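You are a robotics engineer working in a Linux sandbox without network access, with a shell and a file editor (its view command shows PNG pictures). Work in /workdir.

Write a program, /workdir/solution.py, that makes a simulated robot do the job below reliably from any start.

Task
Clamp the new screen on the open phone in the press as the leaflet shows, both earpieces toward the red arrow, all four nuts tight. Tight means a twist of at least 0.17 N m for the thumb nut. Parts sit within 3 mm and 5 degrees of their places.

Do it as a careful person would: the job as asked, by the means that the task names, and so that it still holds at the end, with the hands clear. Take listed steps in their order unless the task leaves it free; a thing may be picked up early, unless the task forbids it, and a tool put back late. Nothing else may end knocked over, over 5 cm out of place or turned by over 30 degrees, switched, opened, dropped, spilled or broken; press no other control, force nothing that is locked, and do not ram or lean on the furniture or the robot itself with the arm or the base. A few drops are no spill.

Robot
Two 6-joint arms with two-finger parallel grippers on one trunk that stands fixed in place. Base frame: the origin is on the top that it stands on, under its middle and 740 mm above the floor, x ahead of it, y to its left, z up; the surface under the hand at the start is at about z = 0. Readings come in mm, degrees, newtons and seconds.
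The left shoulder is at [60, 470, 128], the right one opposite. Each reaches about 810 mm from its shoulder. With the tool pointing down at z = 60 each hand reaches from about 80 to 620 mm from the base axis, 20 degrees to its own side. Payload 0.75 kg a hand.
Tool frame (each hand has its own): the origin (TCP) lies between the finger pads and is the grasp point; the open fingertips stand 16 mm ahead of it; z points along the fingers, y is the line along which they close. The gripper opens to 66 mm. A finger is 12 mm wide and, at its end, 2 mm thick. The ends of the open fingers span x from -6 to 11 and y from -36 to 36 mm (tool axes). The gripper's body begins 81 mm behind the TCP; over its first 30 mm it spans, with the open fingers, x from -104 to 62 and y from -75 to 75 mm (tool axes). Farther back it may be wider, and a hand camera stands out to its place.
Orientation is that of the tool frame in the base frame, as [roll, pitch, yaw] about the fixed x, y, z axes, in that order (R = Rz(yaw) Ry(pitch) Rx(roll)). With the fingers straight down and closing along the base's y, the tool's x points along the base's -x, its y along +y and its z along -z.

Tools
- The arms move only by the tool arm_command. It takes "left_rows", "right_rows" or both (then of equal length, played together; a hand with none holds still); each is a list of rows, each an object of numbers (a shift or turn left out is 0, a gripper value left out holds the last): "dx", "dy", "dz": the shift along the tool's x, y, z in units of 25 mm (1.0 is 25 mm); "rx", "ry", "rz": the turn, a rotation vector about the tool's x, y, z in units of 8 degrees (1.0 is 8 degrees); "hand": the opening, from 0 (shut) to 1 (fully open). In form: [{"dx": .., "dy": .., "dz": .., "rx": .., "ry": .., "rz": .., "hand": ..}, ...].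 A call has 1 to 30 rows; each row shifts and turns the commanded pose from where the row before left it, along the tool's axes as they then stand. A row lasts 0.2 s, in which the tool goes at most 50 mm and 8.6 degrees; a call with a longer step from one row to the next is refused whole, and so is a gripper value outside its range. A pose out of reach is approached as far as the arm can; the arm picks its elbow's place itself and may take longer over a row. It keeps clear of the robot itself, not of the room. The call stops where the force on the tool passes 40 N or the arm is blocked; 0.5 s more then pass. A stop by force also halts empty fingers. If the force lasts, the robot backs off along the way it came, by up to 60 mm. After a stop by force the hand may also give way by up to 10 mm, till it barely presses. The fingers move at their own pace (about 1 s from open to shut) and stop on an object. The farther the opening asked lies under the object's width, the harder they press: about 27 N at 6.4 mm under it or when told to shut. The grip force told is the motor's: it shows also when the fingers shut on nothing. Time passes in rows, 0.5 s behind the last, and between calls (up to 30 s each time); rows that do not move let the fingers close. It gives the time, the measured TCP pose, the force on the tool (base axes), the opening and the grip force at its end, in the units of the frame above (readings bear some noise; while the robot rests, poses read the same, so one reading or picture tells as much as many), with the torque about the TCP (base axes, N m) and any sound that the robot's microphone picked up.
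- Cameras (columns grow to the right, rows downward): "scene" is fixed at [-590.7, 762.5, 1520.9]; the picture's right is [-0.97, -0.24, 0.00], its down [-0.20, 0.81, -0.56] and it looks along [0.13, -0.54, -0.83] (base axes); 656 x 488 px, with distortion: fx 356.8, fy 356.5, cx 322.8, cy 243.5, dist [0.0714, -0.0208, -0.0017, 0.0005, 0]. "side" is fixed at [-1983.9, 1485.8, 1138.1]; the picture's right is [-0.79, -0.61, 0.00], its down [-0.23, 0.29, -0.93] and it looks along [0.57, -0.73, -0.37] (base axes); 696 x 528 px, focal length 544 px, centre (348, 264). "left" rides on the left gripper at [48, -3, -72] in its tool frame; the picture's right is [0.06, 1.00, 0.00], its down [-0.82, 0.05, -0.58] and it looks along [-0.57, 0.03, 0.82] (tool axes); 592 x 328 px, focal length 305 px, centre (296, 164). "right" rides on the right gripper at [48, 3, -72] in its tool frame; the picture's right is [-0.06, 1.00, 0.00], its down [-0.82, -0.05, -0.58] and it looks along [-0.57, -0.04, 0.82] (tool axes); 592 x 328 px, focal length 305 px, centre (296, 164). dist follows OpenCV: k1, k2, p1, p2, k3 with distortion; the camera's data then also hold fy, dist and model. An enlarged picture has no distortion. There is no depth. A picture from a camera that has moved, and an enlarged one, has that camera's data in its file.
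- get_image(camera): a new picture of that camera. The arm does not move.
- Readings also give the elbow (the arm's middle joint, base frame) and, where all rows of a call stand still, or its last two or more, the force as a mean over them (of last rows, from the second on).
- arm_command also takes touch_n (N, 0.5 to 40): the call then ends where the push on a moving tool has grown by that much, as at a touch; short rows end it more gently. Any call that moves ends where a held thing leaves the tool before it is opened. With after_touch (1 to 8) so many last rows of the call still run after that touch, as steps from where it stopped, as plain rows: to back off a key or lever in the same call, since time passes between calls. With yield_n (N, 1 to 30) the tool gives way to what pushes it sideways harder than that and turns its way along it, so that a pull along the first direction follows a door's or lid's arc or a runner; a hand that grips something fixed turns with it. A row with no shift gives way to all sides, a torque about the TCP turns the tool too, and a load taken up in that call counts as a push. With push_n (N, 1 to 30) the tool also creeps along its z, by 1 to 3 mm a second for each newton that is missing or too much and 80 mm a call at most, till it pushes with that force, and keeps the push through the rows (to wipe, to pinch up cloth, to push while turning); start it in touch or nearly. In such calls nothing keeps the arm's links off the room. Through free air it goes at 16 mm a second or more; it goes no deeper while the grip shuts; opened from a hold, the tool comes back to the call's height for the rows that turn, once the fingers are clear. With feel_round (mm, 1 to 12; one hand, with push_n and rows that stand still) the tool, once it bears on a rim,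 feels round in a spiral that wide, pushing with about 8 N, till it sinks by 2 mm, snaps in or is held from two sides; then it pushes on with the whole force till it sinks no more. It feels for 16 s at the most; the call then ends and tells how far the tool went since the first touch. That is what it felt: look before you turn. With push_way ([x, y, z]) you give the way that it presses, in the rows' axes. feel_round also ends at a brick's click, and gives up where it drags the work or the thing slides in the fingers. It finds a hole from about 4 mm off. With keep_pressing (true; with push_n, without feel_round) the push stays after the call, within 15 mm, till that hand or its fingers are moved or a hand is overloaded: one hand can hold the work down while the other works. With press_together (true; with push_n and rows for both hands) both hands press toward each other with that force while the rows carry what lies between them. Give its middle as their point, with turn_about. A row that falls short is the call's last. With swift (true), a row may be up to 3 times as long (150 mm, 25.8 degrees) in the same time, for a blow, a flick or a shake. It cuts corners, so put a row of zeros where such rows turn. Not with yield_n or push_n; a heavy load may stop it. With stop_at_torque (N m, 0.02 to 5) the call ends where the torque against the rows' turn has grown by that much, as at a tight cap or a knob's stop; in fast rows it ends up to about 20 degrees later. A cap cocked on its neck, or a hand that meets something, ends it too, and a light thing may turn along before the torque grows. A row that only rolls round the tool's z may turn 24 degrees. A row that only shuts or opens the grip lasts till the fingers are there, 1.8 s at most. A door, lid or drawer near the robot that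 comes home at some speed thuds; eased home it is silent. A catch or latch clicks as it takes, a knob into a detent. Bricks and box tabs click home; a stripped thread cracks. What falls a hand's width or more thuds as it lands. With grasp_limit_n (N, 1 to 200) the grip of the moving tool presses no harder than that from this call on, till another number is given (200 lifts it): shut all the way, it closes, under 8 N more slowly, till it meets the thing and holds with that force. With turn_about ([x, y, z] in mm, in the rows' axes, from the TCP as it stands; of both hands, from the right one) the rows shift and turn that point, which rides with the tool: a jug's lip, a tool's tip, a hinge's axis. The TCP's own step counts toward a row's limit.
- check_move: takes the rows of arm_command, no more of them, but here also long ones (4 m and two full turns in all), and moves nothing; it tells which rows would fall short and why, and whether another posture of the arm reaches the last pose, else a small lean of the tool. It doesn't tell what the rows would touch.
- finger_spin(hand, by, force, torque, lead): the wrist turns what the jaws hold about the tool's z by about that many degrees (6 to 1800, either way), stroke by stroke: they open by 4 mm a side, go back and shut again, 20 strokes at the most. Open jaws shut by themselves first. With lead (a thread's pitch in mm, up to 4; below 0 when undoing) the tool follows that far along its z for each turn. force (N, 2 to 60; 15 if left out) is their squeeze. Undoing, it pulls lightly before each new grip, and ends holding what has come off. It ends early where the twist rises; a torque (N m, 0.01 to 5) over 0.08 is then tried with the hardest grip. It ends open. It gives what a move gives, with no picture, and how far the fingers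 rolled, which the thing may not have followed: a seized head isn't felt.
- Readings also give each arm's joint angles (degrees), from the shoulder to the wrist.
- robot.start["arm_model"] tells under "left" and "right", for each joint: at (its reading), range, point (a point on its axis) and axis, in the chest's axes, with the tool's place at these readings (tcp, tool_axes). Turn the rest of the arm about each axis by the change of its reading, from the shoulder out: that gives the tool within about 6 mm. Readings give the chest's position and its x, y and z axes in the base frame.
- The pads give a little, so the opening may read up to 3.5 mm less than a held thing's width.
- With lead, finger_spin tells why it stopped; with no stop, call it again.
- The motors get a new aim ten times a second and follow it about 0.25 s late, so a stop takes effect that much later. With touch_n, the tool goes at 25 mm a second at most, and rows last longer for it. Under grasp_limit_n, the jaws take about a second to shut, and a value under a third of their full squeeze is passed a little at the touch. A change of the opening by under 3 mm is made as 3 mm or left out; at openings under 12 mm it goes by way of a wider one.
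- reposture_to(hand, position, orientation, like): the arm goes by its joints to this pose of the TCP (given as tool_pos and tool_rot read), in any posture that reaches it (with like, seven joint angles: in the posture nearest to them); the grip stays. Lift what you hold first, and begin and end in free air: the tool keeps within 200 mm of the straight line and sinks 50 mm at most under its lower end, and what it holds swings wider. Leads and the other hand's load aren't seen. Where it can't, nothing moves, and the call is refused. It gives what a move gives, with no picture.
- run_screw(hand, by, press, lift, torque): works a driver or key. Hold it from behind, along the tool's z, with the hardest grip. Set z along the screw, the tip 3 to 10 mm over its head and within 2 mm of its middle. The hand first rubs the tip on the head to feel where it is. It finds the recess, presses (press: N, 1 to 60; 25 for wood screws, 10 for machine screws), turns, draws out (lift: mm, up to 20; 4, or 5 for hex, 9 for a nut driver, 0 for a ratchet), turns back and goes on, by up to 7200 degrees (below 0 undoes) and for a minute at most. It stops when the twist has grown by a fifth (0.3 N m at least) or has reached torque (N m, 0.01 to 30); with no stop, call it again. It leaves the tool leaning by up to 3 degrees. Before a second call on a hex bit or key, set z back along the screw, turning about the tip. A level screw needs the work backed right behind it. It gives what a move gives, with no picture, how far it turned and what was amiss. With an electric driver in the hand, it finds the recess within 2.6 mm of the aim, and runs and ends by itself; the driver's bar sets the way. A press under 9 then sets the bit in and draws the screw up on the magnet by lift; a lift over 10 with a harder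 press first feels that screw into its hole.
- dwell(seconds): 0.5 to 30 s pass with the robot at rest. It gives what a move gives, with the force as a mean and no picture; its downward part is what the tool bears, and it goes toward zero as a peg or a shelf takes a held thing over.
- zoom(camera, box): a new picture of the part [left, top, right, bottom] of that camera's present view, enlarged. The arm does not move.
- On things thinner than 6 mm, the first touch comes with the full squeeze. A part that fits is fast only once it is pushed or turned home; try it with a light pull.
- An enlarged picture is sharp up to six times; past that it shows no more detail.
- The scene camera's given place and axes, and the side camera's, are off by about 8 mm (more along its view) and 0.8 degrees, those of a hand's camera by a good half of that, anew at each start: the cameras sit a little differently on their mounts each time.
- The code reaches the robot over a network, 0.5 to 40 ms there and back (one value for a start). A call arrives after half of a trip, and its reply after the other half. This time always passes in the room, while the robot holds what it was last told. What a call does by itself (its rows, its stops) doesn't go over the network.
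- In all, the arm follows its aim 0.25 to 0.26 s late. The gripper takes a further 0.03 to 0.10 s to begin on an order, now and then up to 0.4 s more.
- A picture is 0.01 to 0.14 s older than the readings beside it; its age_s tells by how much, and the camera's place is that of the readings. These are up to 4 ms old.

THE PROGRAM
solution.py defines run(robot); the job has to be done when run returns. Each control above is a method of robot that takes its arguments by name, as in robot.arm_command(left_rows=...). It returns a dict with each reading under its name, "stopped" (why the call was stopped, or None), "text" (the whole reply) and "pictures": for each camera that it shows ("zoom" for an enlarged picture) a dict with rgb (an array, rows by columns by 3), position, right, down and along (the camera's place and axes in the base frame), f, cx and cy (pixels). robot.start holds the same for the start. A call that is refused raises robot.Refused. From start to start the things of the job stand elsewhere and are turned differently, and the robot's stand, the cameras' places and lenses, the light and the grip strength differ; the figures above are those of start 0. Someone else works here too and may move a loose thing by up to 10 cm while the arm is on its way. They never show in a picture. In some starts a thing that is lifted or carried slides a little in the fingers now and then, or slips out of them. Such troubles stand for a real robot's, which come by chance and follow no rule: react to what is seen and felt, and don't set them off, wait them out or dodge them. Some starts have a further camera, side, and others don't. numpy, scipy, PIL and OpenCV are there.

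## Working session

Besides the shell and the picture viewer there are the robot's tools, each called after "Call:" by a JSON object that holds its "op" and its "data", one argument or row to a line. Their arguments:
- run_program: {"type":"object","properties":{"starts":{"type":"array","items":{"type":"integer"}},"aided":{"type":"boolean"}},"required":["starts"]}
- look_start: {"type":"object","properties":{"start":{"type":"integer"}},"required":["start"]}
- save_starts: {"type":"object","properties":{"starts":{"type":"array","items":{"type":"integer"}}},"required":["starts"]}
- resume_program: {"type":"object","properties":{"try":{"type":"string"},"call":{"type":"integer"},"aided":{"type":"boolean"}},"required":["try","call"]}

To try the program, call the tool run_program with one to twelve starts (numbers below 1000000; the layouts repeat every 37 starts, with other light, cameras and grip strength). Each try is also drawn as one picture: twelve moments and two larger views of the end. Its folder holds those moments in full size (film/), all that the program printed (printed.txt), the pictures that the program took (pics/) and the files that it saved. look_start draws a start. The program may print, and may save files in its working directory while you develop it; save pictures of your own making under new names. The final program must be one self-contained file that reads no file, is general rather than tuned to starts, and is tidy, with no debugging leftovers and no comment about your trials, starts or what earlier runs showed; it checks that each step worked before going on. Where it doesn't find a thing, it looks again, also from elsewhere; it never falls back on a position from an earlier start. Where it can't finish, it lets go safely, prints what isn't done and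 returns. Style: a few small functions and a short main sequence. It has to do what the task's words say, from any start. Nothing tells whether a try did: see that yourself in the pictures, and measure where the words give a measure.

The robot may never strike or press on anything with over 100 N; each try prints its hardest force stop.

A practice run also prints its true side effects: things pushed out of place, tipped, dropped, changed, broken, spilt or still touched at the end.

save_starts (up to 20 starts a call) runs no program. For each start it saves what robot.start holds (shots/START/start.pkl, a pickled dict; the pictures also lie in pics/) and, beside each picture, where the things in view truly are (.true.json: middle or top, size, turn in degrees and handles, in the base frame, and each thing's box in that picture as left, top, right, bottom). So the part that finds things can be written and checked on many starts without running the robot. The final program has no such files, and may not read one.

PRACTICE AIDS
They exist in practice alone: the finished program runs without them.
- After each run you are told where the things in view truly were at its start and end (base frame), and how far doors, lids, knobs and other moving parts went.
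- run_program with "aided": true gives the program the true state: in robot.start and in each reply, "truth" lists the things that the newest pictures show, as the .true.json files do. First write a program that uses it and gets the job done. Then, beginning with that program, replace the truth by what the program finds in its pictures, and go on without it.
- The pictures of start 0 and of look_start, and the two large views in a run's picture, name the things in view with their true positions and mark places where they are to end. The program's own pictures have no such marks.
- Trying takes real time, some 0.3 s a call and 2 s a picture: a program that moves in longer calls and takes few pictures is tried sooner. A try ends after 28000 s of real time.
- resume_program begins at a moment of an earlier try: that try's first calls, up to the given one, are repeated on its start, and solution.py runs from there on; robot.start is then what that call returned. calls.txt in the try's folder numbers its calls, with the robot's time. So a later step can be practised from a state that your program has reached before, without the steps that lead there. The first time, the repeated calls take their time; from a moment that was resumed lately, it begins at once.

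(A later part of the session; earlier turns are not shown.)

```bash
cd /workdir/runs; for s in 23 24 26 29 31 20; do echo "=== $s"; grep -E "^(STOCK|ASIDE|PUSH|TROUBLE|STOP|SHORT|FINISHED|FORCE|PICK)" 028_start$s/out.txt | cut -c1-260 | awk '/^PICK/{printf "%s:%s@%d ", $(NF-2),substr($(NF-1),1,1),$NF; next}{print ""; print}' | grep -v '^$'; done
```

```text
=== 23
FORCE 31 [-61.  18.  46.  -0. 102. -61.] 15.7
FORCE 31 [-68.  35.  54.  17.  87.  11.] 100.4
FORCE 30 [ 37.  36.  56.  19.  90. -97.] 142.3
STOCK [('bed', 411, 277, 19, 0), ('hone', 329, 161, 18, 0), ('reen', 406, 161, 16, 0), ('pad', 484, 160, 18, 0), (' bar', 202, -268, 4, 0), (' bar', 362, -254, 5, 0), ('late', 96, -134, 3, 0), (' nut', 250, -374, 7, 0), (' nut', 290, -115, 8, 0), (' nut', 467,
pin:r@146 pin:r@208 
FORCE 32 [57. 43. 53. -3. 73. 29.] 234.2
pin:r@249 pin:r@295 bed:l@117 
FORCE 30 [-56.  42.  47. -12.  70.  35.] 377.1
FORCE 34 [-57.  47.  36. -12.  80.  32.] 379.9
FORCE 36 [-56.  51.  38. -11.  78.  33.] 397.4
FORCE 36 [-56.  50.  39. -11.  77.  33.] 399.9
FORCE 35 [-56.  46.  47. -12.  70.  34.] 418.6
phone:l@419 
FORCE 30 [-56.  43.  46. -12.  75.  34.] 445.8
FORCE 33 [-56.  45.  41. -12.  79.  33.] 448.4
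FORCE 33 [-56.  49.  47. -12.  72.  35.] 474.9
screen:l@484 
FORCE 37 [-56.  47.  44. -11.  76.  34.] 523.6
pad:l@544 
FORCE 31 [-56.  44.  45. -12.  75.  34.] 568.1
FORCE 35 [-56.  47.  48. -12.  72.  35.] 589.2
plate:r@349 
FORCE 34 [-56.  43.  45. -11.  75.  34.] 603.7
bar:r@658 bar:r@704 
FORCE 33 [56. 41. 51.  0. 84. 56.] 728.6
FORCE 31 [56. 42. 56.  1. 79. 57.] 737.5
nut:r@743 nut:r@881 nut:r@1017 
TROUBLE the thumb nut cannot be gripped 1142.5
STOCK [(' nut', 568, -394, 7, 0)] missing []
nut:r@1188 
FORCE 36 [53. 43. 47.  1. 84. 14.] 1249.6
FORCE 31 [53. 44. 48.  1. 82. 15.] 1259.2
FORCE 33 [53. 43. 49.  1. 82. 15.] 1260.0
FORCE 31 [  53.   44.   42.    1.   88. -151.] 1279.5
FORCE 31 [ 53.  47.  43.   2.  87. 165.] 1287.7
FORCE 31 [  53.   47.   44.    2.   87. -150.] 1310.7
FORCE 32 [ 53.  47.  43.   2.  87. 165.] 1315.1
FORCE 32 [ 53.  46.  45.   2.  86. -16.] 1354.4
FORCE 35 [53. 40. 46.  1. 85. 60.] 1360.5
FORCE 33 [ 53.  40.  45.   2.  86. 101.] 1465.2
FORCE 31 [53. 44. 43.  1. 87.  9.] 1558.3
FORCE 31 [53. 47. 44.  2. 86. 19.] 1563.4
FORCE 32 [53. 47. 44.  2. 86. 27.] 1565.0
FORCE 37 [53. 47. 44.  2. 86. 66.] 1572.4
FORCE 32 [53. 47. 44.  2. 86. 74.] 1574.3
FORCE 30 [53. 47. 44.  2. 86. 87.] 1576.5
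FORCE 30 [53. 47. 44.  2. 86. 90.] 1577.3
FORCE 35 [53. 40. 46.  2. 85. 99.] 1583.2
FORCE 30 [53. 43. 45.  2. 85. -9.] 1673.8
FORCE 31 [53. 44. 43.  1. 87.  5.] 1676.2
FORCE 35 [53. 47. 44.  2. 86. 11.] 1680.6
FORCE 32 [53. 47. 44.  2. 86. 24.] 1683.2
FORCE 34 [53. 47. 44.  2. 86. 44.] 1687.1
FORCE 36 [53. 47. 44.  2. 87. 57.] 1689.3
FORCE 32 [53. 47. 44.  2. 87. 61.] 1690.0
FORCE 31 [53. 47. 44.  2. 87. 73.] 1692.2
FORCE 31 [53. 47. 44.  2. 87. 85.] 1694.5
FORCE 31 [53. 47. 44.  2. 87. 93.] 1696.8
FORCE 31 [53. 47. 44.  2. 86. 93.] 1697.7
FORCE 34 [53. 40. 47.  2. 84. 93.] 1700.4
FORCE 30 [53. 44. 43.  1. 87. -0.] 1774.2
FORCE 36 [53. 47. 44.  2. 86.  5.] 1778.6
FORCE 33 [53. 47. 44.  2. 86. 86.] 1794.4
FORCE 33 [53. 47. 45.  2. 86. 90.] 1796.1
FORCE 31 [53. 44. 43.  1. 87. -4.] 1856.1
FORCE 35 [53. 41. 46.  2. 85. 14.] 1867.3
FORCE 31 [53. 44. 43.  1. 87.  8.] 1922.0
FORCE 32 [53. 47. 45.  2. 86. 15.] 1926.5
FORCE 32 [53. 47. 45.  2. 86. 31.] 1929.5
FORCE 30 [53. 47. 45.  2. 85. 34.] 1931.1
FORCE 35 [53. 41. 46.  2. 86. 34.] 1934.7
FORCE 32 [53. 44. 43.  1. 87. 28.] 1986.4
FORCE 35 [53. 40. 46.  2. 85. 43.] 2002.4
FORCE 31 [53. 44. 43.  1. 87. -8.] 2050.6
FORCE 35 [53. 40. 46.  2. 85.  7.] 2061.1
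FORCE 31 [53. 44. 44.  1. 87.  0.] 2120.4
FORCE 34 [53. 40. 46.  2. 85. 24.] 2132.9
FORCE 32 [ 53.  44.  43.   1.  87. -28.] 2189.0
FORCE 35 [ 53.  40.  46.   2.  85. -21.] 2198.3
FORCE 33 [ 53.  44.  43.   1.  88. -28.] 2249.9
FORCE 35 [ 53.  40.  46.   2.  85. -19.] 2258.8
FORCE 31 [ 53.  44.  43.   1.  87. -27.] 2326.0
FORCE 34 [ 53.  41.  46.   2.  85. -19.] 2340.0
FORCE 31 [ 53.  44.  43.   1.  87. -25.] 2389.6
FORCE 32 [ 53.  47.  44.   1.  86. -18.] 2396.7
FORCE 32 [ 53.  41.  45.   1.  86. -18.] 2401.0
FORCE 32 [ 53.  40.  47.   2.  84. -17.] 2466.1
FORCE 32 [53. 43. 44.  1. 87. 21.] 2571.8
FORCE 31 [53. 47. 44.  2. 87.  0.] 2590.4
FORCE 33 [53. 40. 46.  2. 85. 29.] 2602.4
FINISHED
FORCE 31 [53. 41. 43.  2. 87. 29.] 2607.8
FORCE 35 [53. 36. 46.  2. 84. 29.] 2608.9
=== 24
STOCK [('bed', 305, 372, 19, 0), ('hone', 226, 265, 18, 0), ('reen', 304, 266, 15, 0), ('pad', 382, 266, 18, 0), (' bar', 159, -229, 7, 0), (' bar', 132, 34, 5, 0), ('late', 96, -159, 3, 0), (' nut', 148, -152, 14, 0), (' nut', 253, -121, 8, 0), (' nut', 312, 
ASIDE guide pin right [ 397. -121.   26.] 0 147.0
pin:l@119 
FORCE 32 [-66.  41.  48.   0.  89.  26.] 216.0
FORCE 32 [-67.  41.  55.  -0.  81.  25.] 218.7
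ASIDE guide pin right [ 397. -159.   26.] 0 209.0
pin:l@256 
FORCE 31 [-66.  41.  49.   0.  89.  26.] 307.6
pin:r@300 pin:r@386 bed:l@346 phone:l@483 screen:l@536 pad:l@578 
ASIDE thumb nut right [ 148. -152.   14.] 0 433.3
plate:r@661 
FORCE 33 [ 68.  45.  47.  -0.  87. -23.] 700.6
FORCE 31 [ 68.  46.  50.  -0.  83. -23.] 709.3
bar:r@715 
ASIDE clamp bar right [ 159. -229.    7.] 0 767.7
bar:l@627 nut:r@820 nut:r@997 
ASIDE thumb nut right [ 312. -187.    8.] 0 1043.5
nut:l@1130 
ASIDE thumb nut right [ 452. -300.    7.] 0 1171.0
nut:l@1310 
TROUBLE a nut is not on its stud 2650.0
STOCK [(' nut', 298, 84, 69, 0)] missing []
nut:l@2719 
FORCE 30 [-64.  36.  62.   0.  80.  13.] 2791.5
FINISHED
=== 26
FORCE 32 [-61.  23.  45.   0. 112. -61.] 14.4
FORCE 32 [-70.  36.  53.  18.  87.  10.] 99.3
FORCE 30 [ 75.  41.  51. -26.  92. 140.] 121.3
STOCK [('bed', 412, 273, 18, 0), ('hone', 334, 163, 17, 0), ('reen', 412, 163, 16, 0), ('pad', 489, 162, 18, 0), (' bar', 165, -265, 5, 0), (' bar', 588, -350, 5, 0), ('late', 178, -47, 4, 0), (' nut', 309, -223, 7, 0), (' nut', 355, -417, 7, 0), (' nut', 424,
pin:r@146 
FORCE 32 [60. 40. 46. -2. 86.  2.] 186.5
pin:r@205 
FORCE 31 [58. 40. 46. -6. 81. 32.] 228.1
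FORCE 32 [58. 47. 51. -6. 75. 31.] 235.4
pin:r@247 
FORCE 35 [59. 43. 46. -6. 81. 32.] 248.6
pin:r@287 bed:l@116 
FORCE 33 [-56.  44.  46. -14.  69.  41.] 357.3
FORCE 30 [-56.  46.  46. -13.  70.  40.] 358.3
FORCE 33 [-57.  46.  46. -14.  69.  40.] 359.9
phone:l@390 
FORCE 32 [-56.  43.  47.  -9.  74.  39.] 416.7
FORCE 33 [-56.  46.  46.  -9.  74.  38.] 417.6
FORCE 31 [-57.  46.  40.  -9.  80.  37.] 419.5
FORCE 32 [-56.  49.  41.  -9.  78.  38.] 432.4
FORCE 37 [-56.  49.  46.  -9.  73.  38.] 442.6
screen:l@455 
FORCE 32 [-56.  42.  48.  -9.  74.  39.] 479.3
FORCE 31 [-56.  44.  48.  -9.  73.  39.] 480.2
FORCE 33 [-57.  45.  42.  -9.  78.  37.] 481.9
FORCE 37 [-56.  44.  48. -11.  73.  39.] 503.6
pad:l@526 
FORCE 35 [-57.  45.  40.  -9.  80.  37.] 552.6
FORCE 37 [-57.  49.  44.  -8.  76.  38.] 574.1
FORCE 36 [-57.  44.  47.  -9.  74.  39.] 585.6
plate:r@334 
TROUBLE the pressure plate is no longer where it was 604.4
STOCK [(' bar', 165, -266, 5, 0), (' nut', 309, -224, 8, 0), (' nut', 355, -417, 7, 0), (' nut', 424, -454, 7, 0), (' bar', 587, -351, 6, 0), ('late', 189, 18, 3, 0), (' nut', 597, -385, 8, 9)] missing []
plate:r@651 bar:r@745 bar:r@792 
FORCE 31 [14. 44. 58. -5. 77. 29.] 804.1
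FORCE 30 [57. 42. 47. -2. 90. 59.] 818.2
nut:r@842 nut:r@962 nut:r@1089 
ASIDE thumb nut right [ 596. -387.   10.] 91 1212.3
FORCE 31 [14. 42. 46. -3. 92. 97.] 1228.2
FORCE 35 [14. 42. 46. -3. 92. 98.] 1228.9
nut:r@1280 
FORCE 35 [54. 47. 35. -3. 95. 13.] 1304.2
FORCE 32 [54. 51. 35. -3. 95. 14.] 1317.9
FORCE 31 [54. 50. 37. -3. 93. 14.] 1326.5
FORCE 35 [ 54.  40.  46.  -3.  85. 165.] 1333.9
FORCE 34 [  54.   47.   36.   -3.   94. -151.] 1343.3
FORCE 33 [ 54.  50.  37.  -3.  93. 164.] 1350.6
FORCE 35 [  54.   50.   38.   -3.   92. -151.] 1362.5
FORCE 36 [ 54.  50.  38.  -3.  92. 165.] 1366.6
FORCE 40 [ 54.  51.  37.  -2.  93. 164.] 1381.5
STOP stopped in row 1 (right hand): the force on the tool passed its limit at 40 N (the reading [404.73 -19.18  82.16] [ 54.  51.  37.  -3.  92. 165.] 1382.1
FORCE 34 [ 54.  51.  37.  -3.  92. 165.] 1382.1
FORCE 38 [ 54.  51.  37.  -2.  93. 165.] 1382.8
FORCE 35 [  54.   50.   38.   -2.   92. -151.] 1391.7
FORCE 36 [  54.   50.   38.   -3.   92. -150.] 1405.0
FORCE 38 [ 54.  51.  37.  -3.  93. 165.] 1409.5
STOP stopped in row 1 (right hand): the force on the tool passed its limit at 40 N (the reading [405.26 -18.21  81.24] [ 54.  51.  37.  -3.  92. 165.] 1410.0
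FORCE 30 [ 54.  51.  38.  -2.  92. -15.] 1412.9
STOP stopped (right hand): the force on the tool passed its limit at 40 N (the readings are fro [404.82 -18.68  85.01] [ 54.  50.  37.  -3.  92. -17.] 1414.1
FORCE 38 [ 54.  50.  38.  -3.  92. -15.] 1421.7
FORCE 32 [54. 49. 37. -3. 93. 59.] 1427.6
FORCE 35 [54. 40. 47. -3. 84. 59.] 1428.7
FORCE 32 [54. 43. 46. -3. 86. -1.] 1461.8
FORCE 34 [53. 47. 37. -3. 92. 12.] 1464.2
FORCE 35 [ 54.  39.  47.  -3.  84. 102.] 1486.6
FORCE 32 [54. 43. 46. -3. 86. -5.] 1581.9
FORCE 34 [53. 47. 37. -3. 92.  9.] 1584.2
FORCE 35 [54. 50. 38. -2. 92. 63.] 1596.6
FORCE 33 [ 54.  50.  38.  -2.  92. 100.] 1603.1
FORCE 32 [ 54.  50.  38.  -3.  92. 100.] 1603.8
FORCE 36 [ 54.  41.  45.  -2.  86. 100.] 1607.3
FORCE 32 [54. 43. 45. -3. 86. -5.] 1695.4
FORCE 34 [53. 46. 38. -3. 92.  9.] 1697.9
FORCE 31 [54. 50. 38. -3. 92. 53.] 1715.0
FORCE 33 [54. 51. 37. -3. 92. 62.] 1716.4
FORCE 30 [54. 51. 37. -3. 92. 67.] 1717.1
FORCE 33 [54. 51. 37. -3. 92. 75.] 1718.8
FORCE 34 [54. 51. 37. -3. 93. 84.] 1720.2
FORCE 32 [54. 51. 37. -3. 93. 93.] 1721.6
FORCE 30 [54. 51. 37. -3. 92. 98.] 1722.4
FORCE 35 [54. 40. 47. -3. 85. 98.] 1726.7
FORCE 31 [ 59.  38.  57.  -3.  84. -11.] 1733.3
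FORCE 31 [54. 43. 45. -3. 86. -9.] 1818.5
FORCE 34 [54. 46. 39. -3. 92.  5.] 1821.0
FORCE 32 [54. 49. 37. -3. 92.  6.] 1831.3
FORCE 34 [54. 50. 39. -3. 91. 68.] 1846.5
FORCE 35 [54. 50. 36. -3. 94. 95.] 1854.2
FORCE 34 [54. 40. 47. -3. 85. 95.] 1855.3
FORCE 31 [60. 38. 54. -3. 88. -1.] 1859.5
FORCE 32 [ 54.  43.  45.  -3.  86. -11.] 1934.1
FORCE 34 [54. 47. 38. -3. 92.  3.] 1936.7
FORCE 33 [54. 50. 38. -3. 92.  4.] 1942.9
FORCE 34 [54. 50. 38. -3. 92. 72.] 1954.4
FORCE 30 [54. 50. 38. -3. 92. 84.] 1956.5
FORCE 37 [54. 41. 45. -3. 86. 84.] 1960.9
FORCE 35 [ 54.  47.  38.  -3.  92. -11.] 2047.2
FORCE 35 [ 54.  50.  40.  -3.  91. -10.] 2050.8
FORCE 32 [54. 50. 39. -3. 91. 15.] 2055.2
FORCE 35 [54. 50. 39. -3. 91. 19.] 2056.0
FORCE 37 [54. 50. 36. -3. 94. 23.] 2059.8
FORCE 35 [54. 40. 47. -3. 85. 23.] 2061.1
FORCE 31 [54. 43. 46. -3. 86.  4.] 2110.8
FORCE 34 [54. 46. 39. -3. 91. 18.] 2113.2
FORCE 30 [54. 50. 39. -3. 91. 52.] 2130.8
FORCE 31 [54. 50. 39. -3. 91. 76.] 2135.2
FORCE 33 [54. 50. 37. -3. 93. 76.] 2138.4
FORCE 35 [54. 41. 45. -3. 86. 76.] 2139.5
FORCE 33 [ 54.  47.  38.  -3.  92. -20.] 2215.7
FORCE 30 [ 54.  50.  38.  -3.  92. -13.] 2220.1
FORCE 38 [54. 50. 38. -3. 92. -9.] 2220.8
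FORCE 32 [54. 50. 38. -3. 92. -9.] 2221.5
FORCE 34 [54. 40. 47. -3. 85. -9.] 2225.5
FORCE 31 [54. 43. 46. -3. 86.  1.] 2276.1
FORCE 34 [ 54.  47.  38.  -3.  92. -15.] 2278.4
FORCE 38 [54. 50. 38. -3. 92.  8.] 2286.4
FORCE 36 [54. 41. 45. -3. 86.  8.] 2289.9
FORCE 31 [ 59.  38.  57.  -3.  83. -18.] 2293.5
FORCE 31 [ 54.  43.  45.  -3.  86. -13.] 2335.5
FORCE 34 [54. 47. 38. -3. 92.  2.] 2337.9
FORCE 31 [ 54.  50.  39.  -3.  91. -32.] 2362.7
FORCE 33 [ 54.  50.  39.  -3.  91. -25.] 2363.4
FORCE 31 [54. 50. 39. -3. 91. 11.] 2370.6
FORCE 35 [54. 50. 36. -3. 94. 11.] 2373.1
FORCE 36 [54. 41. 47. -3. 85. 11.] 2374.2
FORCE 35 [54. 47. 38. -3. 92.  4.] 2416.8
FORCE 30 [54. 50. 39. -3. 91.  5.] 2420.4
FORCE 30 [54. 50. 39. -3. 91. 12.] 2421.2
FORCE 33 [54. 50. 39. -3. 91. 16.] 2422.6
FORCE 33 [54. 50. 36. -3. 94. 16.] 2425.0
FORCE 35 [54. 40. 48. -3. 84. 16.] 2426.2
FORCE 31 [54. 43. 45. -3. 86. -5.] 2463.6
FORCE 33 [54. 47. 38. -3. 92. 10.] 2465.9
FORCE 34 [54. 50. 39. -3. 91. 26.] 2472.0
FORCE 38 [54. 50. 39. -3. 91. 30.] 2473.4
FORCE 33 [54. 50. 36. -3. 94. 30.] 2475.9
FORCE 34 [54. 40. 47. -3. 84. 30.] 2477.0
FORCE 30 [ 59.  38.  58.  -3.  83. -13.] 2481.2
FORCE 32 [54. 43. 45. -3. 86.  9.] 2516.8
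FORCE 34 [54. 47. 38. -3. 92. 23.] 2519.3
FORCE 34 [54. 50. 39. -3. 91. 31.] 2524.1
FORCE 34 [54. 50. 39. -3. 91. 31.] 2524.8
FORCE 33 [54. 50. 36. -3. 94. 31.] 2527.2
FORCE 35 [54. 41. 46. -3. 85. 31.] 2528.4
FORCE 31 [ 59.  38.  58.  -3.  83. -11.] 2532.4
FORCE 30 [54. 43. 46. -3. 86. 10.] 2567.4
FORCE 36 [53. 46. 38. -3. 92. 24.] 2569.8
FORCE 35 [54. 40. 47. -3. 85. 37.] 2584.4
FORCE 31 [ 59.  38.  57.  -3.  84. -10.] 2589.4
FORCE 30 [59. 38. 58. -3. 83. 36.] 2710.9
FORCE 34 [ 54.  47.  38.  -3.  92. -15.] 2751.8
FORCE 34 [ 54.  50.  39.  -3.  91. -16.] 2756.2
FORCE 39 [ 54.  50.  39.  -3.  91. -19.] 2757.6
FORCE 38 [ 54.  50.  39.  -3.  92. -33.] 2763.0
FORCE 33 [ 54.  50.  39.  -3.  91. -35.] 2763.7
FORCE 36 [ 54.  50.  39.  -3.  92. -37.] 2764.4
FORCE 32 [ 54.  50.  39.  -3.  91. -28.] 2767.3
FORCE 34 [ 54.  50.  39.  -3.  91. -25.] 2768.1
FORCE 34 [ 54.  50.  39.  -3.  92. -16.] 2770.3
FORCE 35 [ 54.  50.  39.  -3.  92. -10.] 2771.8
STOP stopped in row 1 (right hand): the force on the tool passed its limit at 40 N (the reading [403.65 -21.38  82.21] [54. 50. 39. -3. 92. -4.] 2773.5
FORCE 33 [54. 50. 39. -3. 92. -4.] 2773.5
FORCE 32 [54. 50. 39. -3. 92.  2.] 2775.7
FORCE 32 [54. 50. 39. -3. 93.  8.] 2777.1
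FORCE 31 [54. 49. 39. -3. 93. 19.] 2780.0
FORCE 34 [54. 41. 46. -3. 87. 26.] 2786.4
FINISHED
FORCE 32 [54. 41. 44. -3. 90. 26.] 2791.9
FORCE 35 [54. 36. 45. -3. 88. 26.] 2793.0
=== 29
STOCK [('bed', 433, 380, 18, 0), ('hone', 330, 264, 18, 0), ('reen', 408, 264, 16, 0), ('pad', 485, 261, 18, 0), (' bar', 129, -50, 5, 0), (' bar', 532, -371, 5, 0), ('late', 262, -313, 3, 0), (' nut', 225, -110, 7, 0), (' nut', 281, -101, 7, 0), (' nut', 441,
ASIDE guide pin right [ 497. -125.   26.] 0 144.1
pin:l@117 
ASIDE guide pin right [ 497. -163.   26.] 0 209.6
pin:l@262 pin:r@307 pin:r@407 bed:l@366 phone:l@511 screen:l@562 pad:l@612 plate:r@454 bar:l@675 bar:r@737 
FORCE 31 [58. 47. 37. -5. 92. 57.] 817.5
FORCE 31 [59. 51. 37. -4. 92. 57.] 827.8
FORCE 33 [59. 44. 45. -4. 85. 58.] 842.8
nut:r@843 
ASIDE thumb nut right [ 225. -110.    7.] 0 894.7
nut:l@995 
ASIDE thumb nut right [ 344. -319.    6.] 0 1035.8
ASIDE thumb nut right [ 441. -316.    7.] 0 1219.3
nut:l@1176 
ASIDE thumb nut left [260.  48.  12.] 90 1408.1
nut:l@1510 
FORCE 30 [-55.  46.  37.   1.  91. -10.] 1535.7
FORCE 35 [-54.  49.  39.   1.  89.  -9.] 1555.3
FORCE 31 [-54.  49.  40.   1.  88. 165.] 1559.2
FORCE 32 [-54.  49.  37.   1.  91. 165.] 1562.2
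FORCE 33 [-54.  41.  46.   1.  84. 165.] 1563.3
FORCE 32 [-54.  49.  40.   1.  88. 165.] 1612.1
FORCE 31 [-54.  49.  41.   1.  88. 165.] 1641.3
FORCE 31 [-54.  49.  37.   1.  91.  61.] 1669.6
FORCE 32 [-54.  41.  46.   1.  83.  61.] 1670.7
FORCE 30 [-60.  41.  53.   1.  86.  27.] 1676.0
FORCE 30 [-55.  46.  40.   1.  88. -30.] 1763.6
FORCE 31 [-54.  49.  40.   1.  88. -24.] 1773.0
FORCE 31 [-54.  49.  40.   1.  88. -20.] 1773.7
FORCE 32 [-54.  49.  40.   1.  88.  58.] 1787.3
FORCE 31 [-54.  41.  47.   1.  82.  58.] 1791.2
FORCE 30 [-55.  46.  40.   1.  88.  10.] 1881.7
FORCE 32 [-54.  49.  40.   1.  88.  88.] 1899.0
FORCE 32 [-54.  49.  41.   1.  87.  92.] 1899.7
FORCE 31 [-54.  49.  37.   1.  90. 101.] 1904.8
FORCE 32 [-54.  41.  46.   1.  83. 101.] 1906.0
FORCE 31 [-60.  41.  52.   1.  88.  24.] 1910.4
FORCE 30 [-60.  41.  53.   1.  85.  24.] 1911.2
FORCE 31 [-54.  49.  40.   1.  88.  21.] 2007.8
FORCE 30 [-54.  49.  40.   1.  88.  51.] 2012.8
FORCE 30 [-54.  49.  40.   1.  88.  71.] 2016.4
FORCE 31 [-54.  49.  40.   1.  88.  83.] 2018.6
FORCE 31 [-54.  49.  37.   1.  91.  95.] 2024.6
FORCE 34 [-54.  41.  46.   1.  84.  95.] 2025.8
FORCE 31 [-55.  46.  40.   1.  88.   2.] 2131.8
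FORCE 30 [-54.  49.  38.   1.  90.  56.] 2160.7
FORCE 32 [-54.  41.  46.   1.  83.  56.] 2162.0
FORCE 30 [-54.  49.  40.   2.  88.   6.] 2234.5
FORCE 30 [-54.  49.  41.   1.  87.  14.] 2245.5
FORCE 32 [-54.  49.  41.   1.  87.  22.] 2247.0
FORCE 31 [-54.  49.  41.   1.  87.  22.] 2247.7
FORCE 32 [-54.  42.  46.   1.  84.  22.] 2251.7
FORCE 30 [-55.  46.  40.   1.  88.  18.] 2316.9
FORCE 33 [-54.  49.  41.   1.  88.  47.] 2335.0
FORCE 33 [-54.  42.  45.   1.  84.  59.] 2341.8
FORCE 31 [-55.  46.  39.   0.  89.   7.] 2412.2
FORCE 30 [-54.  49.  38.   1.  90.  99.] 2430.2
FORCE 33 [-54.  41.  46.   2.  83.  99.] 2431.4
FORCE 30 [-55.  46.  40.   1.  88.   4.] 2480.9
FORCE 31 [-54.  49.  38.   1.  90.  64.] 2505.3
FORCE 33 [-54.  41.  46.   1.  83.  64.] 2506.6
FORCE 31 [-60.  41.  52.   1.  87.  -2.] 2510.0
FORCE 31 [-60.  41.  52.   1.  87.  -2.] 2510.7
FORCE 30 [-60.  41.  53.   1.  85.  -2.] 2511.4
FORCE 32 [-54.  41.  46.   1.  83.  19.] 2560.0
FORCE 30 [-60.  41.  53.   1.  85.  -2.] 2563.6
FORCE 31 [-54.  50.  36.   1.  91.  20.] 2611.5
FORCE 32 [-54.  40.  47.   1.  82.  21.] 2612.7
FORCE 30 [-55.  46.  40.   1.  88.  14.] 2664.9
FORCE 32 [-54.  49.  41.   1.  87.  21.] 2669.9
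FORCE 33 [-54.  41.  47.   1.  82.  21.] 2674.1
FORCE 30 [-54.  49.  41.   1.  87.   5.] 2780.4
FORCE 32 [-54.  41.  47.   1.  82.  21.] 2789.3
FINISHED
FORCE 32 [-54.  36.  47.   1.  82.  21.] 2798.1
=== 31
STOCK [('bed', 409, 270, 18, 0), ('hone', 327, 161, 17, 0), ('reen', 405, 161, 16, 0), ('pad', 482, 160, 18, 0), (' bar', 323, -207, 5, 0), ('late', 352, -407, 3, 0), (' nut', 206, -125, 8, 0), (' nut', 343, -281, 7, 0), (' nut', 252, -300, 7, 0), (' nut', 484
pin:r@145 
FORCE 30 [59. 38. 50.  1. 82. -2.] 186.6
pin:r@208 pin:r@253 pin:r@298 bed:l@115 
FORCE 30 [-58.  43.  48.  -7.  69.  33.] 379.7
FORCE 31 [-58.  46.  46.  -7.  70.  33.] 380.6
FORCE 33 [-59.  48.  35.  -6.  80.  30.] 382.4
FORCE 37 [-58.  52.  36.  -6.  78.  31.] 402.1
FORCE 39 [-58.  52.  39.  -6.  76.  31.] 404.7
FORCE 34 [-58.  46.  46.  -6.  69.  32.] 424.9
phone:l@425 
FORCE 31 [-58.  45.  46.  -7.  73.  33.] 452.3
FORCE 37 [-58.  48.  44.  -6.  74.  32.] 471.9
FORCE 35 [-58.  48.  48.  -6.  70.  32.] 478.0
screen:l@492 
FORCE 32 [-58.  47.  45.  -6.  74.  32.] 532.5
pad:l@554 
FORCE 32 [-58.  48.  43.  -6.  76.  32.] 586.5
FORCE 36 [-58.  48.  44.  -6.  74.  32.] 597.8
plate:r@354 bar:r@676 bar:r@726 
TROUBLE the clamp bar is not where it was 734.0
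FORCE 30 [ 5. 33. 51. 15. 95. 86.] 740.5
STOCK [(' nut', 252, -301, 8, 0), (' nut', 206, -125, 7, 0), (' nut', 343, -281, 8, 0), (' nut', 484, -53, 7, 0), (' bar', 595, -392, 5, 0)] missing []
bar:r@778 nut:r@854 nut:r@989 nut:r@1117 
TROUBLE the thumb nut is no longer where it was 1125.8
STOCK [(' nut', 484, -53, 7, 0), (' nut', 282, -218, 7, 0)] missing []
nut:r@1168 
FORCE 30 [  59.   37.   59.    0.   81. -152.] 1248.2
ASIDE thumb nut right [484. -53.   7.] 0 1323.8
nut:r@1359 
FORCE 30 [53. 42. 45.  1. 86.  7.] 1380.2
FORCE 34 [53. 45. 40. -0. 91. -1.] 1382.8
FORCE 35 [ 53.  48.  41.   1.  89. 165.] 1396.3
FORCE 36 [ 53.  48.  38.   1.  92. 165.] 1398.7
FORCE 35 [ 53.  40.  46.   1.  86. 165.] 1399.8
FORCE 33 [53. 43. 45.  1. 87. -0.] 1405.7
FORCE 36 [53. 43. 46.  1. 85. -1.] 1406.5
FORCE 33 [  53.   44.   42.    0.   89. -151.] 1409.3
FORCE 35 [ 53.  47.  42.   1.  89. 165.] 1456.5
STOP stopped in row 9 (right hand): the force on the tool passed its limit at 40 N (the reading [395.99 -21.41  84.37] [53. 48. 41.  1. 90. 24.] 1484.4
FORCE 34 [53. 49. 39.  1. 92. 24.] 1488.6
FORCE 36 [53. 41. 46.  1. 86. 24.] 1489.9
FORCE 32 [53. 43. 46.  1. 86. -6.] 1553.0
FORCE 34 [ 53.  44.  42.   0.  89. -22.] 1555.4
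FORCE 32 [53. 48. 43.  1. 88.  5.] 1563.4
FORCE 31 [53. 47. 43.  1. 88.  9.] 1564.1
FORCE 36 [53. 40. 46.  0. 86. 67.] 1578.4
FORCE 31 [ 53.  43.  45.   1.  86. -10.] 1665.8
FORCE 32 [ 53.  45.  42.   0.  89. -26.] 1668.2
FORCE 35 [ 53.  48.  43.   0.  88. -25.] 1677.0
FORCE 34 [ 53.  48.  43.   0.  88. -20.] 1677.7
FORCE 34 [53. 48. 43.  0. 88. 13.] 1683.4
FORCE 34 [53. 48. 43.  0. 88. 45.] 1689.2
FORCE 32 [53. 48. 43.  0. 88. 50.] 1689.9
FORCE 33 [53. 48. 43.  0. 88. 58.] 1691.3
FORCE 35 [53. 41. 47.  0. 85. 62.] 1696.3
FORCE 33 [ 53.  44.  46.   1.  85. -15.] 1789.5
FORCE 32 [ 53.  44.  46.   1.  86. -29.] 1790.2
FORCE 31 [53. 47. 43.  1. 87. 30.] 1812.7
FORCE 32 [53. 47. 43.  1. 88. 55.] 1817.0
FORCE 36 [53. 48. 43.  1. 88. 59.] 1818.4
FORCE 34 [53. 40. 47.  1. 85. 59.] 1822.0
FORCE 33 [53. 44. 46.  1. 86. 12.] 1911.2
FORCE 32 [53. 44. 45.  1. 86. 12.] 1911.9
FORCE 33 [53. 45. 42.  0. 89. 11.] 1912.7
FORCE 36 [53. 48. 42.  1. 89. 67.] 1925.6
FORCE 34 [53. 48. 42.  1. 89. 71.] 1926.3
FORCE 32 [53. 48. 42.  1. 88. 87.] 1929.3
FORCE 36 [ 53.  48.  39.   0.  91. 100.] 1934.6
FORCE 37 [ 53.  40.  46.   0.  85. 100.] 1935.7
FORCE 30 [59. 37. 60. -0. 81. 10.] 1992.5
FORCE 31 [53. 43. 45.  1. 86.  8.] 2014.1
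FORCE 33 [53. 44. 43.  0. 88.  7.] 2016.4
FORCE 30 [53. 48. 43.  1. 88. 29.] 2028.7
FORCE 37 [53. 41. 45.  1. 86. 98.] 2045.5
FORCE 30 [59. 37. 60.  0. 81. 11.] 2100.0
FORCE 31 [53. 44. 44.  1. 87.  5.] 2115.1
FORCE 32 [53. 45. 42.  0. 88.  5.] 2117.4
FORCE 35 [53. 47. 43.  0. 88. 50.] 2129.4
FORCE 36 [53. 47. 43.  0. 88. 62.] 2132.3
FORCE 36 [53. 41. 45.  0. 86. 63.] 2136.2
FORCE 33 [53. 45. 42.  0. 89. 13.] 2200.4
FORCE 38 [53. 48. 41.  1. 89. 51.] 2213.8
FORCE 36 [53. 40. 46.  1. 85. 51.] 2217.3
FORCE 31 [53. 45. 43.  0. 88.  0.] 2267.9
FORCE 34 [53. 48. 43.  1. 88. 11.] 2272.7
FORCE 32 [53. 48. 43.  1. 88. 27.] 2275.6
FORCE 32 [53. 48. 44.  1. 88. 35.] 2277.0
FORCE 33 [53. 48. 43.  1. 88. 39.] 2277.7
FORCE 35 [53. 48. 43.  1. 88. 43.] 2278.4
FORCE 36 [53. 41. 46.  1. 85. 47.] 2283.4
FORCE 30 [53. 44. 47.  1. 85. 11.] 2336.7
FORCE 35 [53. 45. 42.  0. 89. -5.] 2338.2
FORCE 34 [53. 48. 43.  1. 88. -4.] 2346.8
FORCE 35 [53. 41. 46.  1. 86. 34.] 2357.6
FORCE 30 [58. 37. 60.  0. 80.  7.] 2394.3
FORCE 32 [53. 44. 46.  1. 86. 13.] 2409.3
FORCE 31 [53. 44. 43.  0. 88. 27.] 2410.9
FORCE 33 [53. 48. 44.  1. 87. 28.] 2424.6
FORCE 32 [53. 48. 44.  1. 87. 35.] 2425.3
FORCE 37 [53. 48. 44.  1. 87. 60.] 2429.6
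FORCE 34 [53. 48. 44.  1. 87. 64.] 2430.3
FORCE 37 [53. 48. 44.  1. 87. 72.] 2431.7
FORCE 36 [53. 48. 44.  1. 87. 76.] 2432.4
FORCE 33 [53. 48. 44.  1. 87. 76.] 2433.2
FORCE 35 [53. 42. 46.  1. 86. 76.] 2436.8
FORCE 31 [ 53.  44.  43.   0.  88. -21.] 2494.8
FORCE 35 [53. 41. 47.  1. 86. 23.] 2512.4
FORCE 30 [53. 43. 45.  1. 87.  2.] 2560.1
FORCE 32 [53. 45. 42.  0. 89. 16.] 2562.8
FORCE 36 [53. 41. 46.  1. 86. 36.] 2573.8
FORCE 32 [53. 44. 46.  1. 86. 15.] 2616.4
FORCE 34 [53. 44. 42.  0. 88. 29.] 2617.9
FORCE 33 [53. 48. 43.  1. 88. 30.] 2621.6
FORCE 34 [53. 41. 46.  1. 86. 37.] 2626.6
FORCE 33 [ 53.  44.  43.   0.  88. -15.] 2677.2
FORCE 35 [ 53.  48.  43.   1.  88. -14.] 2680.8
FORCE 37 [53. 48. 43.  1. 88. -7.] 2682.4
FORCE 36 [53. 40. 46.  1. 85. -7.] 2686.0
FORCE 33 [ 53.  44.  47.   1.  85. -14.] 2730.1
FORCE 33 [ 53.  44.  46.   1.  85. -14.] 2730.8
FORCE 33 [ 53.  44.  43.   0.  88. -14.] 2731.6
FORCE 31 [53. 48. 43.  1. 88. -7.] 2743.7
FORCE 37 [53. 48. 43.  1. 88. -7.] 2744.4
FORCE 35 [53. 41. 46.  1. 86. -7.] 2747.9
FORCE 33 [ 53.  44.  46.   1.  85. -13.] 2820.2
FORCE 31 [ 53.  44.  46.   1.  85. -13.] 2820.9
FORCE 33 [ 53.  44.  43.   0.  88. -14.] 2821.7
FORCE 35 [ 53.  47.  44.   1.  88. -18.] 2832.6
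FORCE 32 [ 53.  48.  43.   1.  88. -34.] 2838.3
FORCE 33 [53. 48. 43.  1. 88. -9.] 2846.2
FORCE 34 [53. 48. 43.  1. 88. -9.] 2846.9
FORCE 36 [53. 41. 47.  1. 86. -9.] 2850.5
FORCE 30 [58. 37. 60.  0. 81. 16.] 2854.1
FINISHED
=== 20
FORCE 36 [-55.  34.  35.  -0. 109. -55.] 14.3
FORCE 32 [-55.  24.  46.   0.  97. -55.] 15.4
STOCK [('bed', 261, 325, 18, 0), ('hone', 182, 216, 17, 0), ('reen', 261, 215, 16, 0), ('pad', 338, 215, 18, 0), (' bar', 188, -221, 5, 0), (' bar', 65, -138, 5, 0), ('late', 70, -272, 5, 0), (' nut', 196, -168, 7, 0), (' nut', 273, -349, 7, 0), (' nut', 175, 
pin:r@147 pin:r@205 
FORCE 34 [ 75.  42.  46.  -0.  90. -13.] 205.9
FORCE 32 [ 72.  40.  46.  -0.  88. -15.] 230.3
pin:r@247 pin:r@287 bed:l@120 phone:l@392 screen:l@442 pad:l@492 plate:r@333 
STOP stopped in row 5 (right hand): the held thing left the tool; the commanded pose is now the [ 128.39 -121.31  155.97] [ 79.   1. 103.  -1.  77.  -7.] 566.0
TROUBLE the pressure plate slipped out of the fingers 566.0
STOCK [(' bar', 193, -222, 5, 0), (' bar', 65, -137, 5, 0), (' nut', 198, -169, 7, 0), (' nut', 273, -349, 8, 0), (' nut', 258, -399, 7, 0), (' nut', 175, -368, 7, 0), ('late', 452, -189, 4, 0)] missing []
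PUSH pressure plate [ 452. -189.   11.] [ 379. -186.   32.    0.   -0.  100.] [55.  2. -0.] 669.4
STOP stopped in row 11 (right hand): the force on the tool passed its limit at 40 N (the readin [ 408.37 -174.59   50.05] [ 40.  25.  90.  -0.  64. -56.] 682.8
STOCK [(' bar', 65, -137, 5, 0), (' bar', 193, -223, 4, 0), (' nut', 197, -169, 7, 0), (' nut', 175, -368, 7, 0), (' nut', 273, -348, 8, 0), (' nut', 258, -399, 7, 0), ('late', 141, -166, 9, 2)] missing []
plate:r@717 bar:r@821 bar:r@865 nut:r@909 nut:r@1044 nut:r@1174 nut:r@1311 
FORCE 31 [69. 39. 54. -1. 86. -2.] 1339.2
FINISHED
```

```bash
cd /workdir/runs; F='grep -vE ^(FORCE|TEXT)'; echo 23; grep -m1 ^STOCK 028_start23/out.txt | cut -c200-400; grep -E "candidate thumb nut" 028_start23/out.txt | head -24 | grep False; echo 24; $F 028_start24/out.txt | grep -B14 -A6 "^TROUBLE" | grep -v candidate | cut -c1-220;  $F 028_start24/out.txt | grep -A60 "^TROUBLE" | grep -E "STOCK|PICK|sits|refit|SCREW|candidate thumb" | head -12 | cut -c1-200
```

```text
23
', 250, -374, 7, 0), (' nut', 290, -115, 8, 0), (' nut', 467, -112, 7, 0), (' nut', 687, 7, 7, 0)] missing []
   candidate thumb nut [ 250. -374.   14.] 0 1.75 0.8 False
   candidate thumb nut [ 290. -115.   15.] 0 1.31 0.7 False
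   candidate thumb nut [ 467. -112.   14.] 0 1.27 0.57 False
   candidate thumb nut [687.   7.  14.] 0 1.13 0.63 False
   candidate thumb nut [ 372. -229.   24.] 0 0.84 0.5 False
   candidate thumb nut [ 340. -284.   25.] 0 0.77 0.5 False
   candidate thumb nut [589.  46.  14.] 0 0.57 0.57 False
   candidate thumb nut [606.  94.  14.] 0 0.54 0.54 False
   candidate thumb nut [ 556. -234.   14.] 0 0.51 0.51 False
   candidate thumb nut [ 568. -394.   14.] 0 1.4 0.7 False
   candidate thumb nut [648. -34.  14.] 0 1.01 0.55 False
   candidate thumb nut [652. -94.  14.] 0 0.88 0.63 False
   candidate thumb nut [671. -56.  14.] 0 0.87 0.63 False
   candidate thumb nut [605. -75.  14.] 0 0.86 0.53 False
   candidate thumb nut [389. 195.  28.] 0 0.83 0.52 False
   candidate thumb nut [674.  27.  14.] 0 0.83 0.53 False
   candidate thumb nut [ 666. -208.   14.] 0 0.8 0.48 False
   candidate thumb nut [465. 197.  28.] 0 0.78 0.49 False
   candidate thumb nut [465. 117.  28.] 0 0.74 0.54 False
   candidate thumb nut [389. 118.  28.] 0 0.74 0.52 False
24
TQ 7:0.39 op 22.7 22.5 True 0.38
TOTAL tight 2276 yaw 123.0 [301.0, 6.0, 69.0] 0 corr -7 flats 5 h 5.40 2621.9
SCREW left [233.3   7.   75.8] 2621.9
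   hover [ 0.49 -0.08  0.5 ] lag [ 0.05 -0.19  0.22  0.   -0.33 -0.09] bias [-0.09 -0.05 -0.15  0.09  0.18 -0.21]
  regrip 22.3 q6 20
TQ 7:0.48 10:0.42 13:0.49 op 22.3 23.3 True 0.5
  refit thumb nut [-0.1 -0.1 -0.3  0.2  0.2 -2.2] z 75.5 lean 0 0.77 0.77 49
  nut [ 0.12  0.13 -0.33] reckoned 5.40
TOTAL tight 2284 yaw -157.0 [235.0, 6.0, 69.0] 0 corr -13 flats -5 h 5.40 2636.1
SCREW left [298.4  84.   75.8] 2636.1
   hover [ 0.07 -0.07  0.83] lag [ 0.14 -0.14  0.06 -0.34 -0.09  0.04] bias [-0.09 -0.05 -0.15  0.09  0.18 -0.21]
  regrip 22.3 q6 -5
TQ 7:0.48 10:0.47 op 22.3 23.1 True 0.5
  refit thumb nut [ 0.2  0.2  0.8 -0.3 -0.5  0.6] z 76.6 lean 1 0.42 0.42 27
TROUBLE a nut is not on its stud 2650.0
   candidate thumb nut [298.  84.  76.] 0 1.24 0.55 False
STOCK [(' nut', 298, 84, 69, 0)] missing []
PICK thumb nut left 2719.6
  refit thumb nut [   0.4    0.     0.5   -0.7    0.2 -137.8] z 76.2 lean 1 0.77 0.77 49
  refit thumb nut [ 0.2 -0.1 -0.5 -0.4 -0.  -2.4] z 75.7 lean 1 0.78 0.78 50
  sits thumb nut [-0.1 -0.3 -6.1 -0.7 -0.5  0.9]
SCREW right [233.3   7.   75.8] 2693.7
  refit thumb nut [-0.2 -0.5  0.  -0.3  0.2 -1. ] z 75.8 lean 0 0.7 0.7 45
SCREW left [298.4  84.   75.7] 2731.3
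  refit thumb nut [ 0.2 -0.2 -0.1 -0.2 -0.2  1. ] z 75.7 lean 0 0.58 0.58 37
SCREW left [232.8  83.6  75.8] 2771.4
SCREW left [298.9   7.4  75.8] 2787.1
```

```bash
cd /workdir/runs; F='grep -vE ^(FORCE|TEXT)'; $F 028_start29/out.txt | grep -A75 "ASIDE thumb nut right \[ 344" | grep -vE "turn|regrip|hover|TOTAL" | cut -c1-200 | head -60
```

```text
ASIDE thumb nut right [ 344. -319.    6.] 0 1035.8
  refit thumb nut [  1.2  -0.6 -13.5 179.7   7.1  -1. ] z -0.4 lean 179 1.0 1.0 88
  grip [  -4.  -13.  -18.   87. -114.   33.] 37.0 to [260.  54.  12. -89.  12.  12.]
  refit thumb nut [ 0.1 -0.   0.1  0.1 -0.1 -0. ] z -0.5 lean 179 0.92 0.84 162
   sink 6.6 [0.56 0.17 0.22] [-1.1, 0.6, 4.9]
   sink 0.0 [ 0.25 -0.09 -0.73] [1.1, 1.3, 6.2]
  shut 22.1 [-0.24  0.19  0.63] 32.3
  hold [ 1.8 -0.1  0.1  0.3 -0.  -2.8] 0.85 62 opening 22.1
   sink 0.0 [-0.07 -0.85 -1.47] [1.1, 0.9, 6.0]
ASIDE thumb nut right [ 441. -316.    7.] 0 1219.3
  refit thumb nut [ 0.6 -0.1  0.   0.2 -0.3 -4.8] z 14.2 lean 0 0.88 0.88 56
  grip [-0. -0.  6.  0. -0. 15.] 37.0 to [148.   8.  14.   0.   0.  75.]
  refit thumb nut [-0.2 -0.2  0.8  0.2  0.3 -0.2] z 15.0 lean 0 0.83 0.77 106
   sink 6.9 [-0.13  0.69 -0.39] [1.2, 0.0, 6.9]
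   sink 0.0 [-0.72 -0.14 -0.28] [1.3, 0.0, 6.2]
  shut 23.8 [0.82 0.14 0.28] 32.2
  hold [-0.6 -0.3  0.7 -0.1 -0.2 -0.4] 1.0 48 opening 23.8
   sink 3.7 [ 0.17  0.7  -0.01] [-0.4, 2.4, 5.3]
   sink 0.0 [ 0.06  0.19 -2.53] [0.7, -0.9, 10.3]
PICK thumb nut left 1176.7
  refit thumb nut [-1.1 -0.2 -0.1  0.2  0.1 -0.2] z 14.2 lean 0 0.98 0.98 63
  sits thumb nut [-121.2  162.1  -67.6    0.1   -0.    -0.1]
  grip [   0.    0.    6.   -0.   -0. -165.] 37.0 [-80.  31.  86.   1.  64.  11.] [-55.  27.  79.   1.  75.  -9.]
  refit thumb nut [-0.2  0.   0.3 -0.1  0.2  0.1] z 14.5 lean 0 0.89 0.83 114
   sink 7.1 [-0.38 -0.08 -0.61] [0.0, -1.5, 6.3]
   sink 0.0 [-0.43  0.41 -0.62] [0.3, -0.8, 5.5]
  shut 23.9 [ 0.63 -0.51  0.52] 32.9
  hold [-0.3  0.2  0.2  0.2 -0.1 -0. ] 1.0 47 opening 23.9
   sink 0.0 [-0.27  0.36  0.1 ] [1.9, -1.6, 6.7]
  hold [ 0.1  0.  -0.1  0.1 -0.2  0.3] 0.81 38 opening 23.9
  gate 2.5999999999999996 True [-0.4  -0.18 -0.01] [0. 0. 0.]
   sink 0.0 [-0.27  0.25 -1.91] [-1.4, 1.9, 7.2]
CATCH 90.0 [335.0, 82.0, 75.0] [-1.4, 1.9, 7.2]
  refit thumb nut [ 0.3 -0.1  0.8  0.8 -0.2 -7. ] z 82.1 lean 1 0.7 0.7 45
  nut [ 0.21 -0.28  0.83] reckoned 10.92
DONE thumb nut 1311.7
SCREW left [335.6  82.5  81.3] 1311.7
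  refit thumb nut [-0.3  0.4  0.3  0.2 -0.  -6.6] z 77.1 lean 0 0.8 0.8 51
  nut [ 0.11 -0.48  0.29] reckoned 6.40
```

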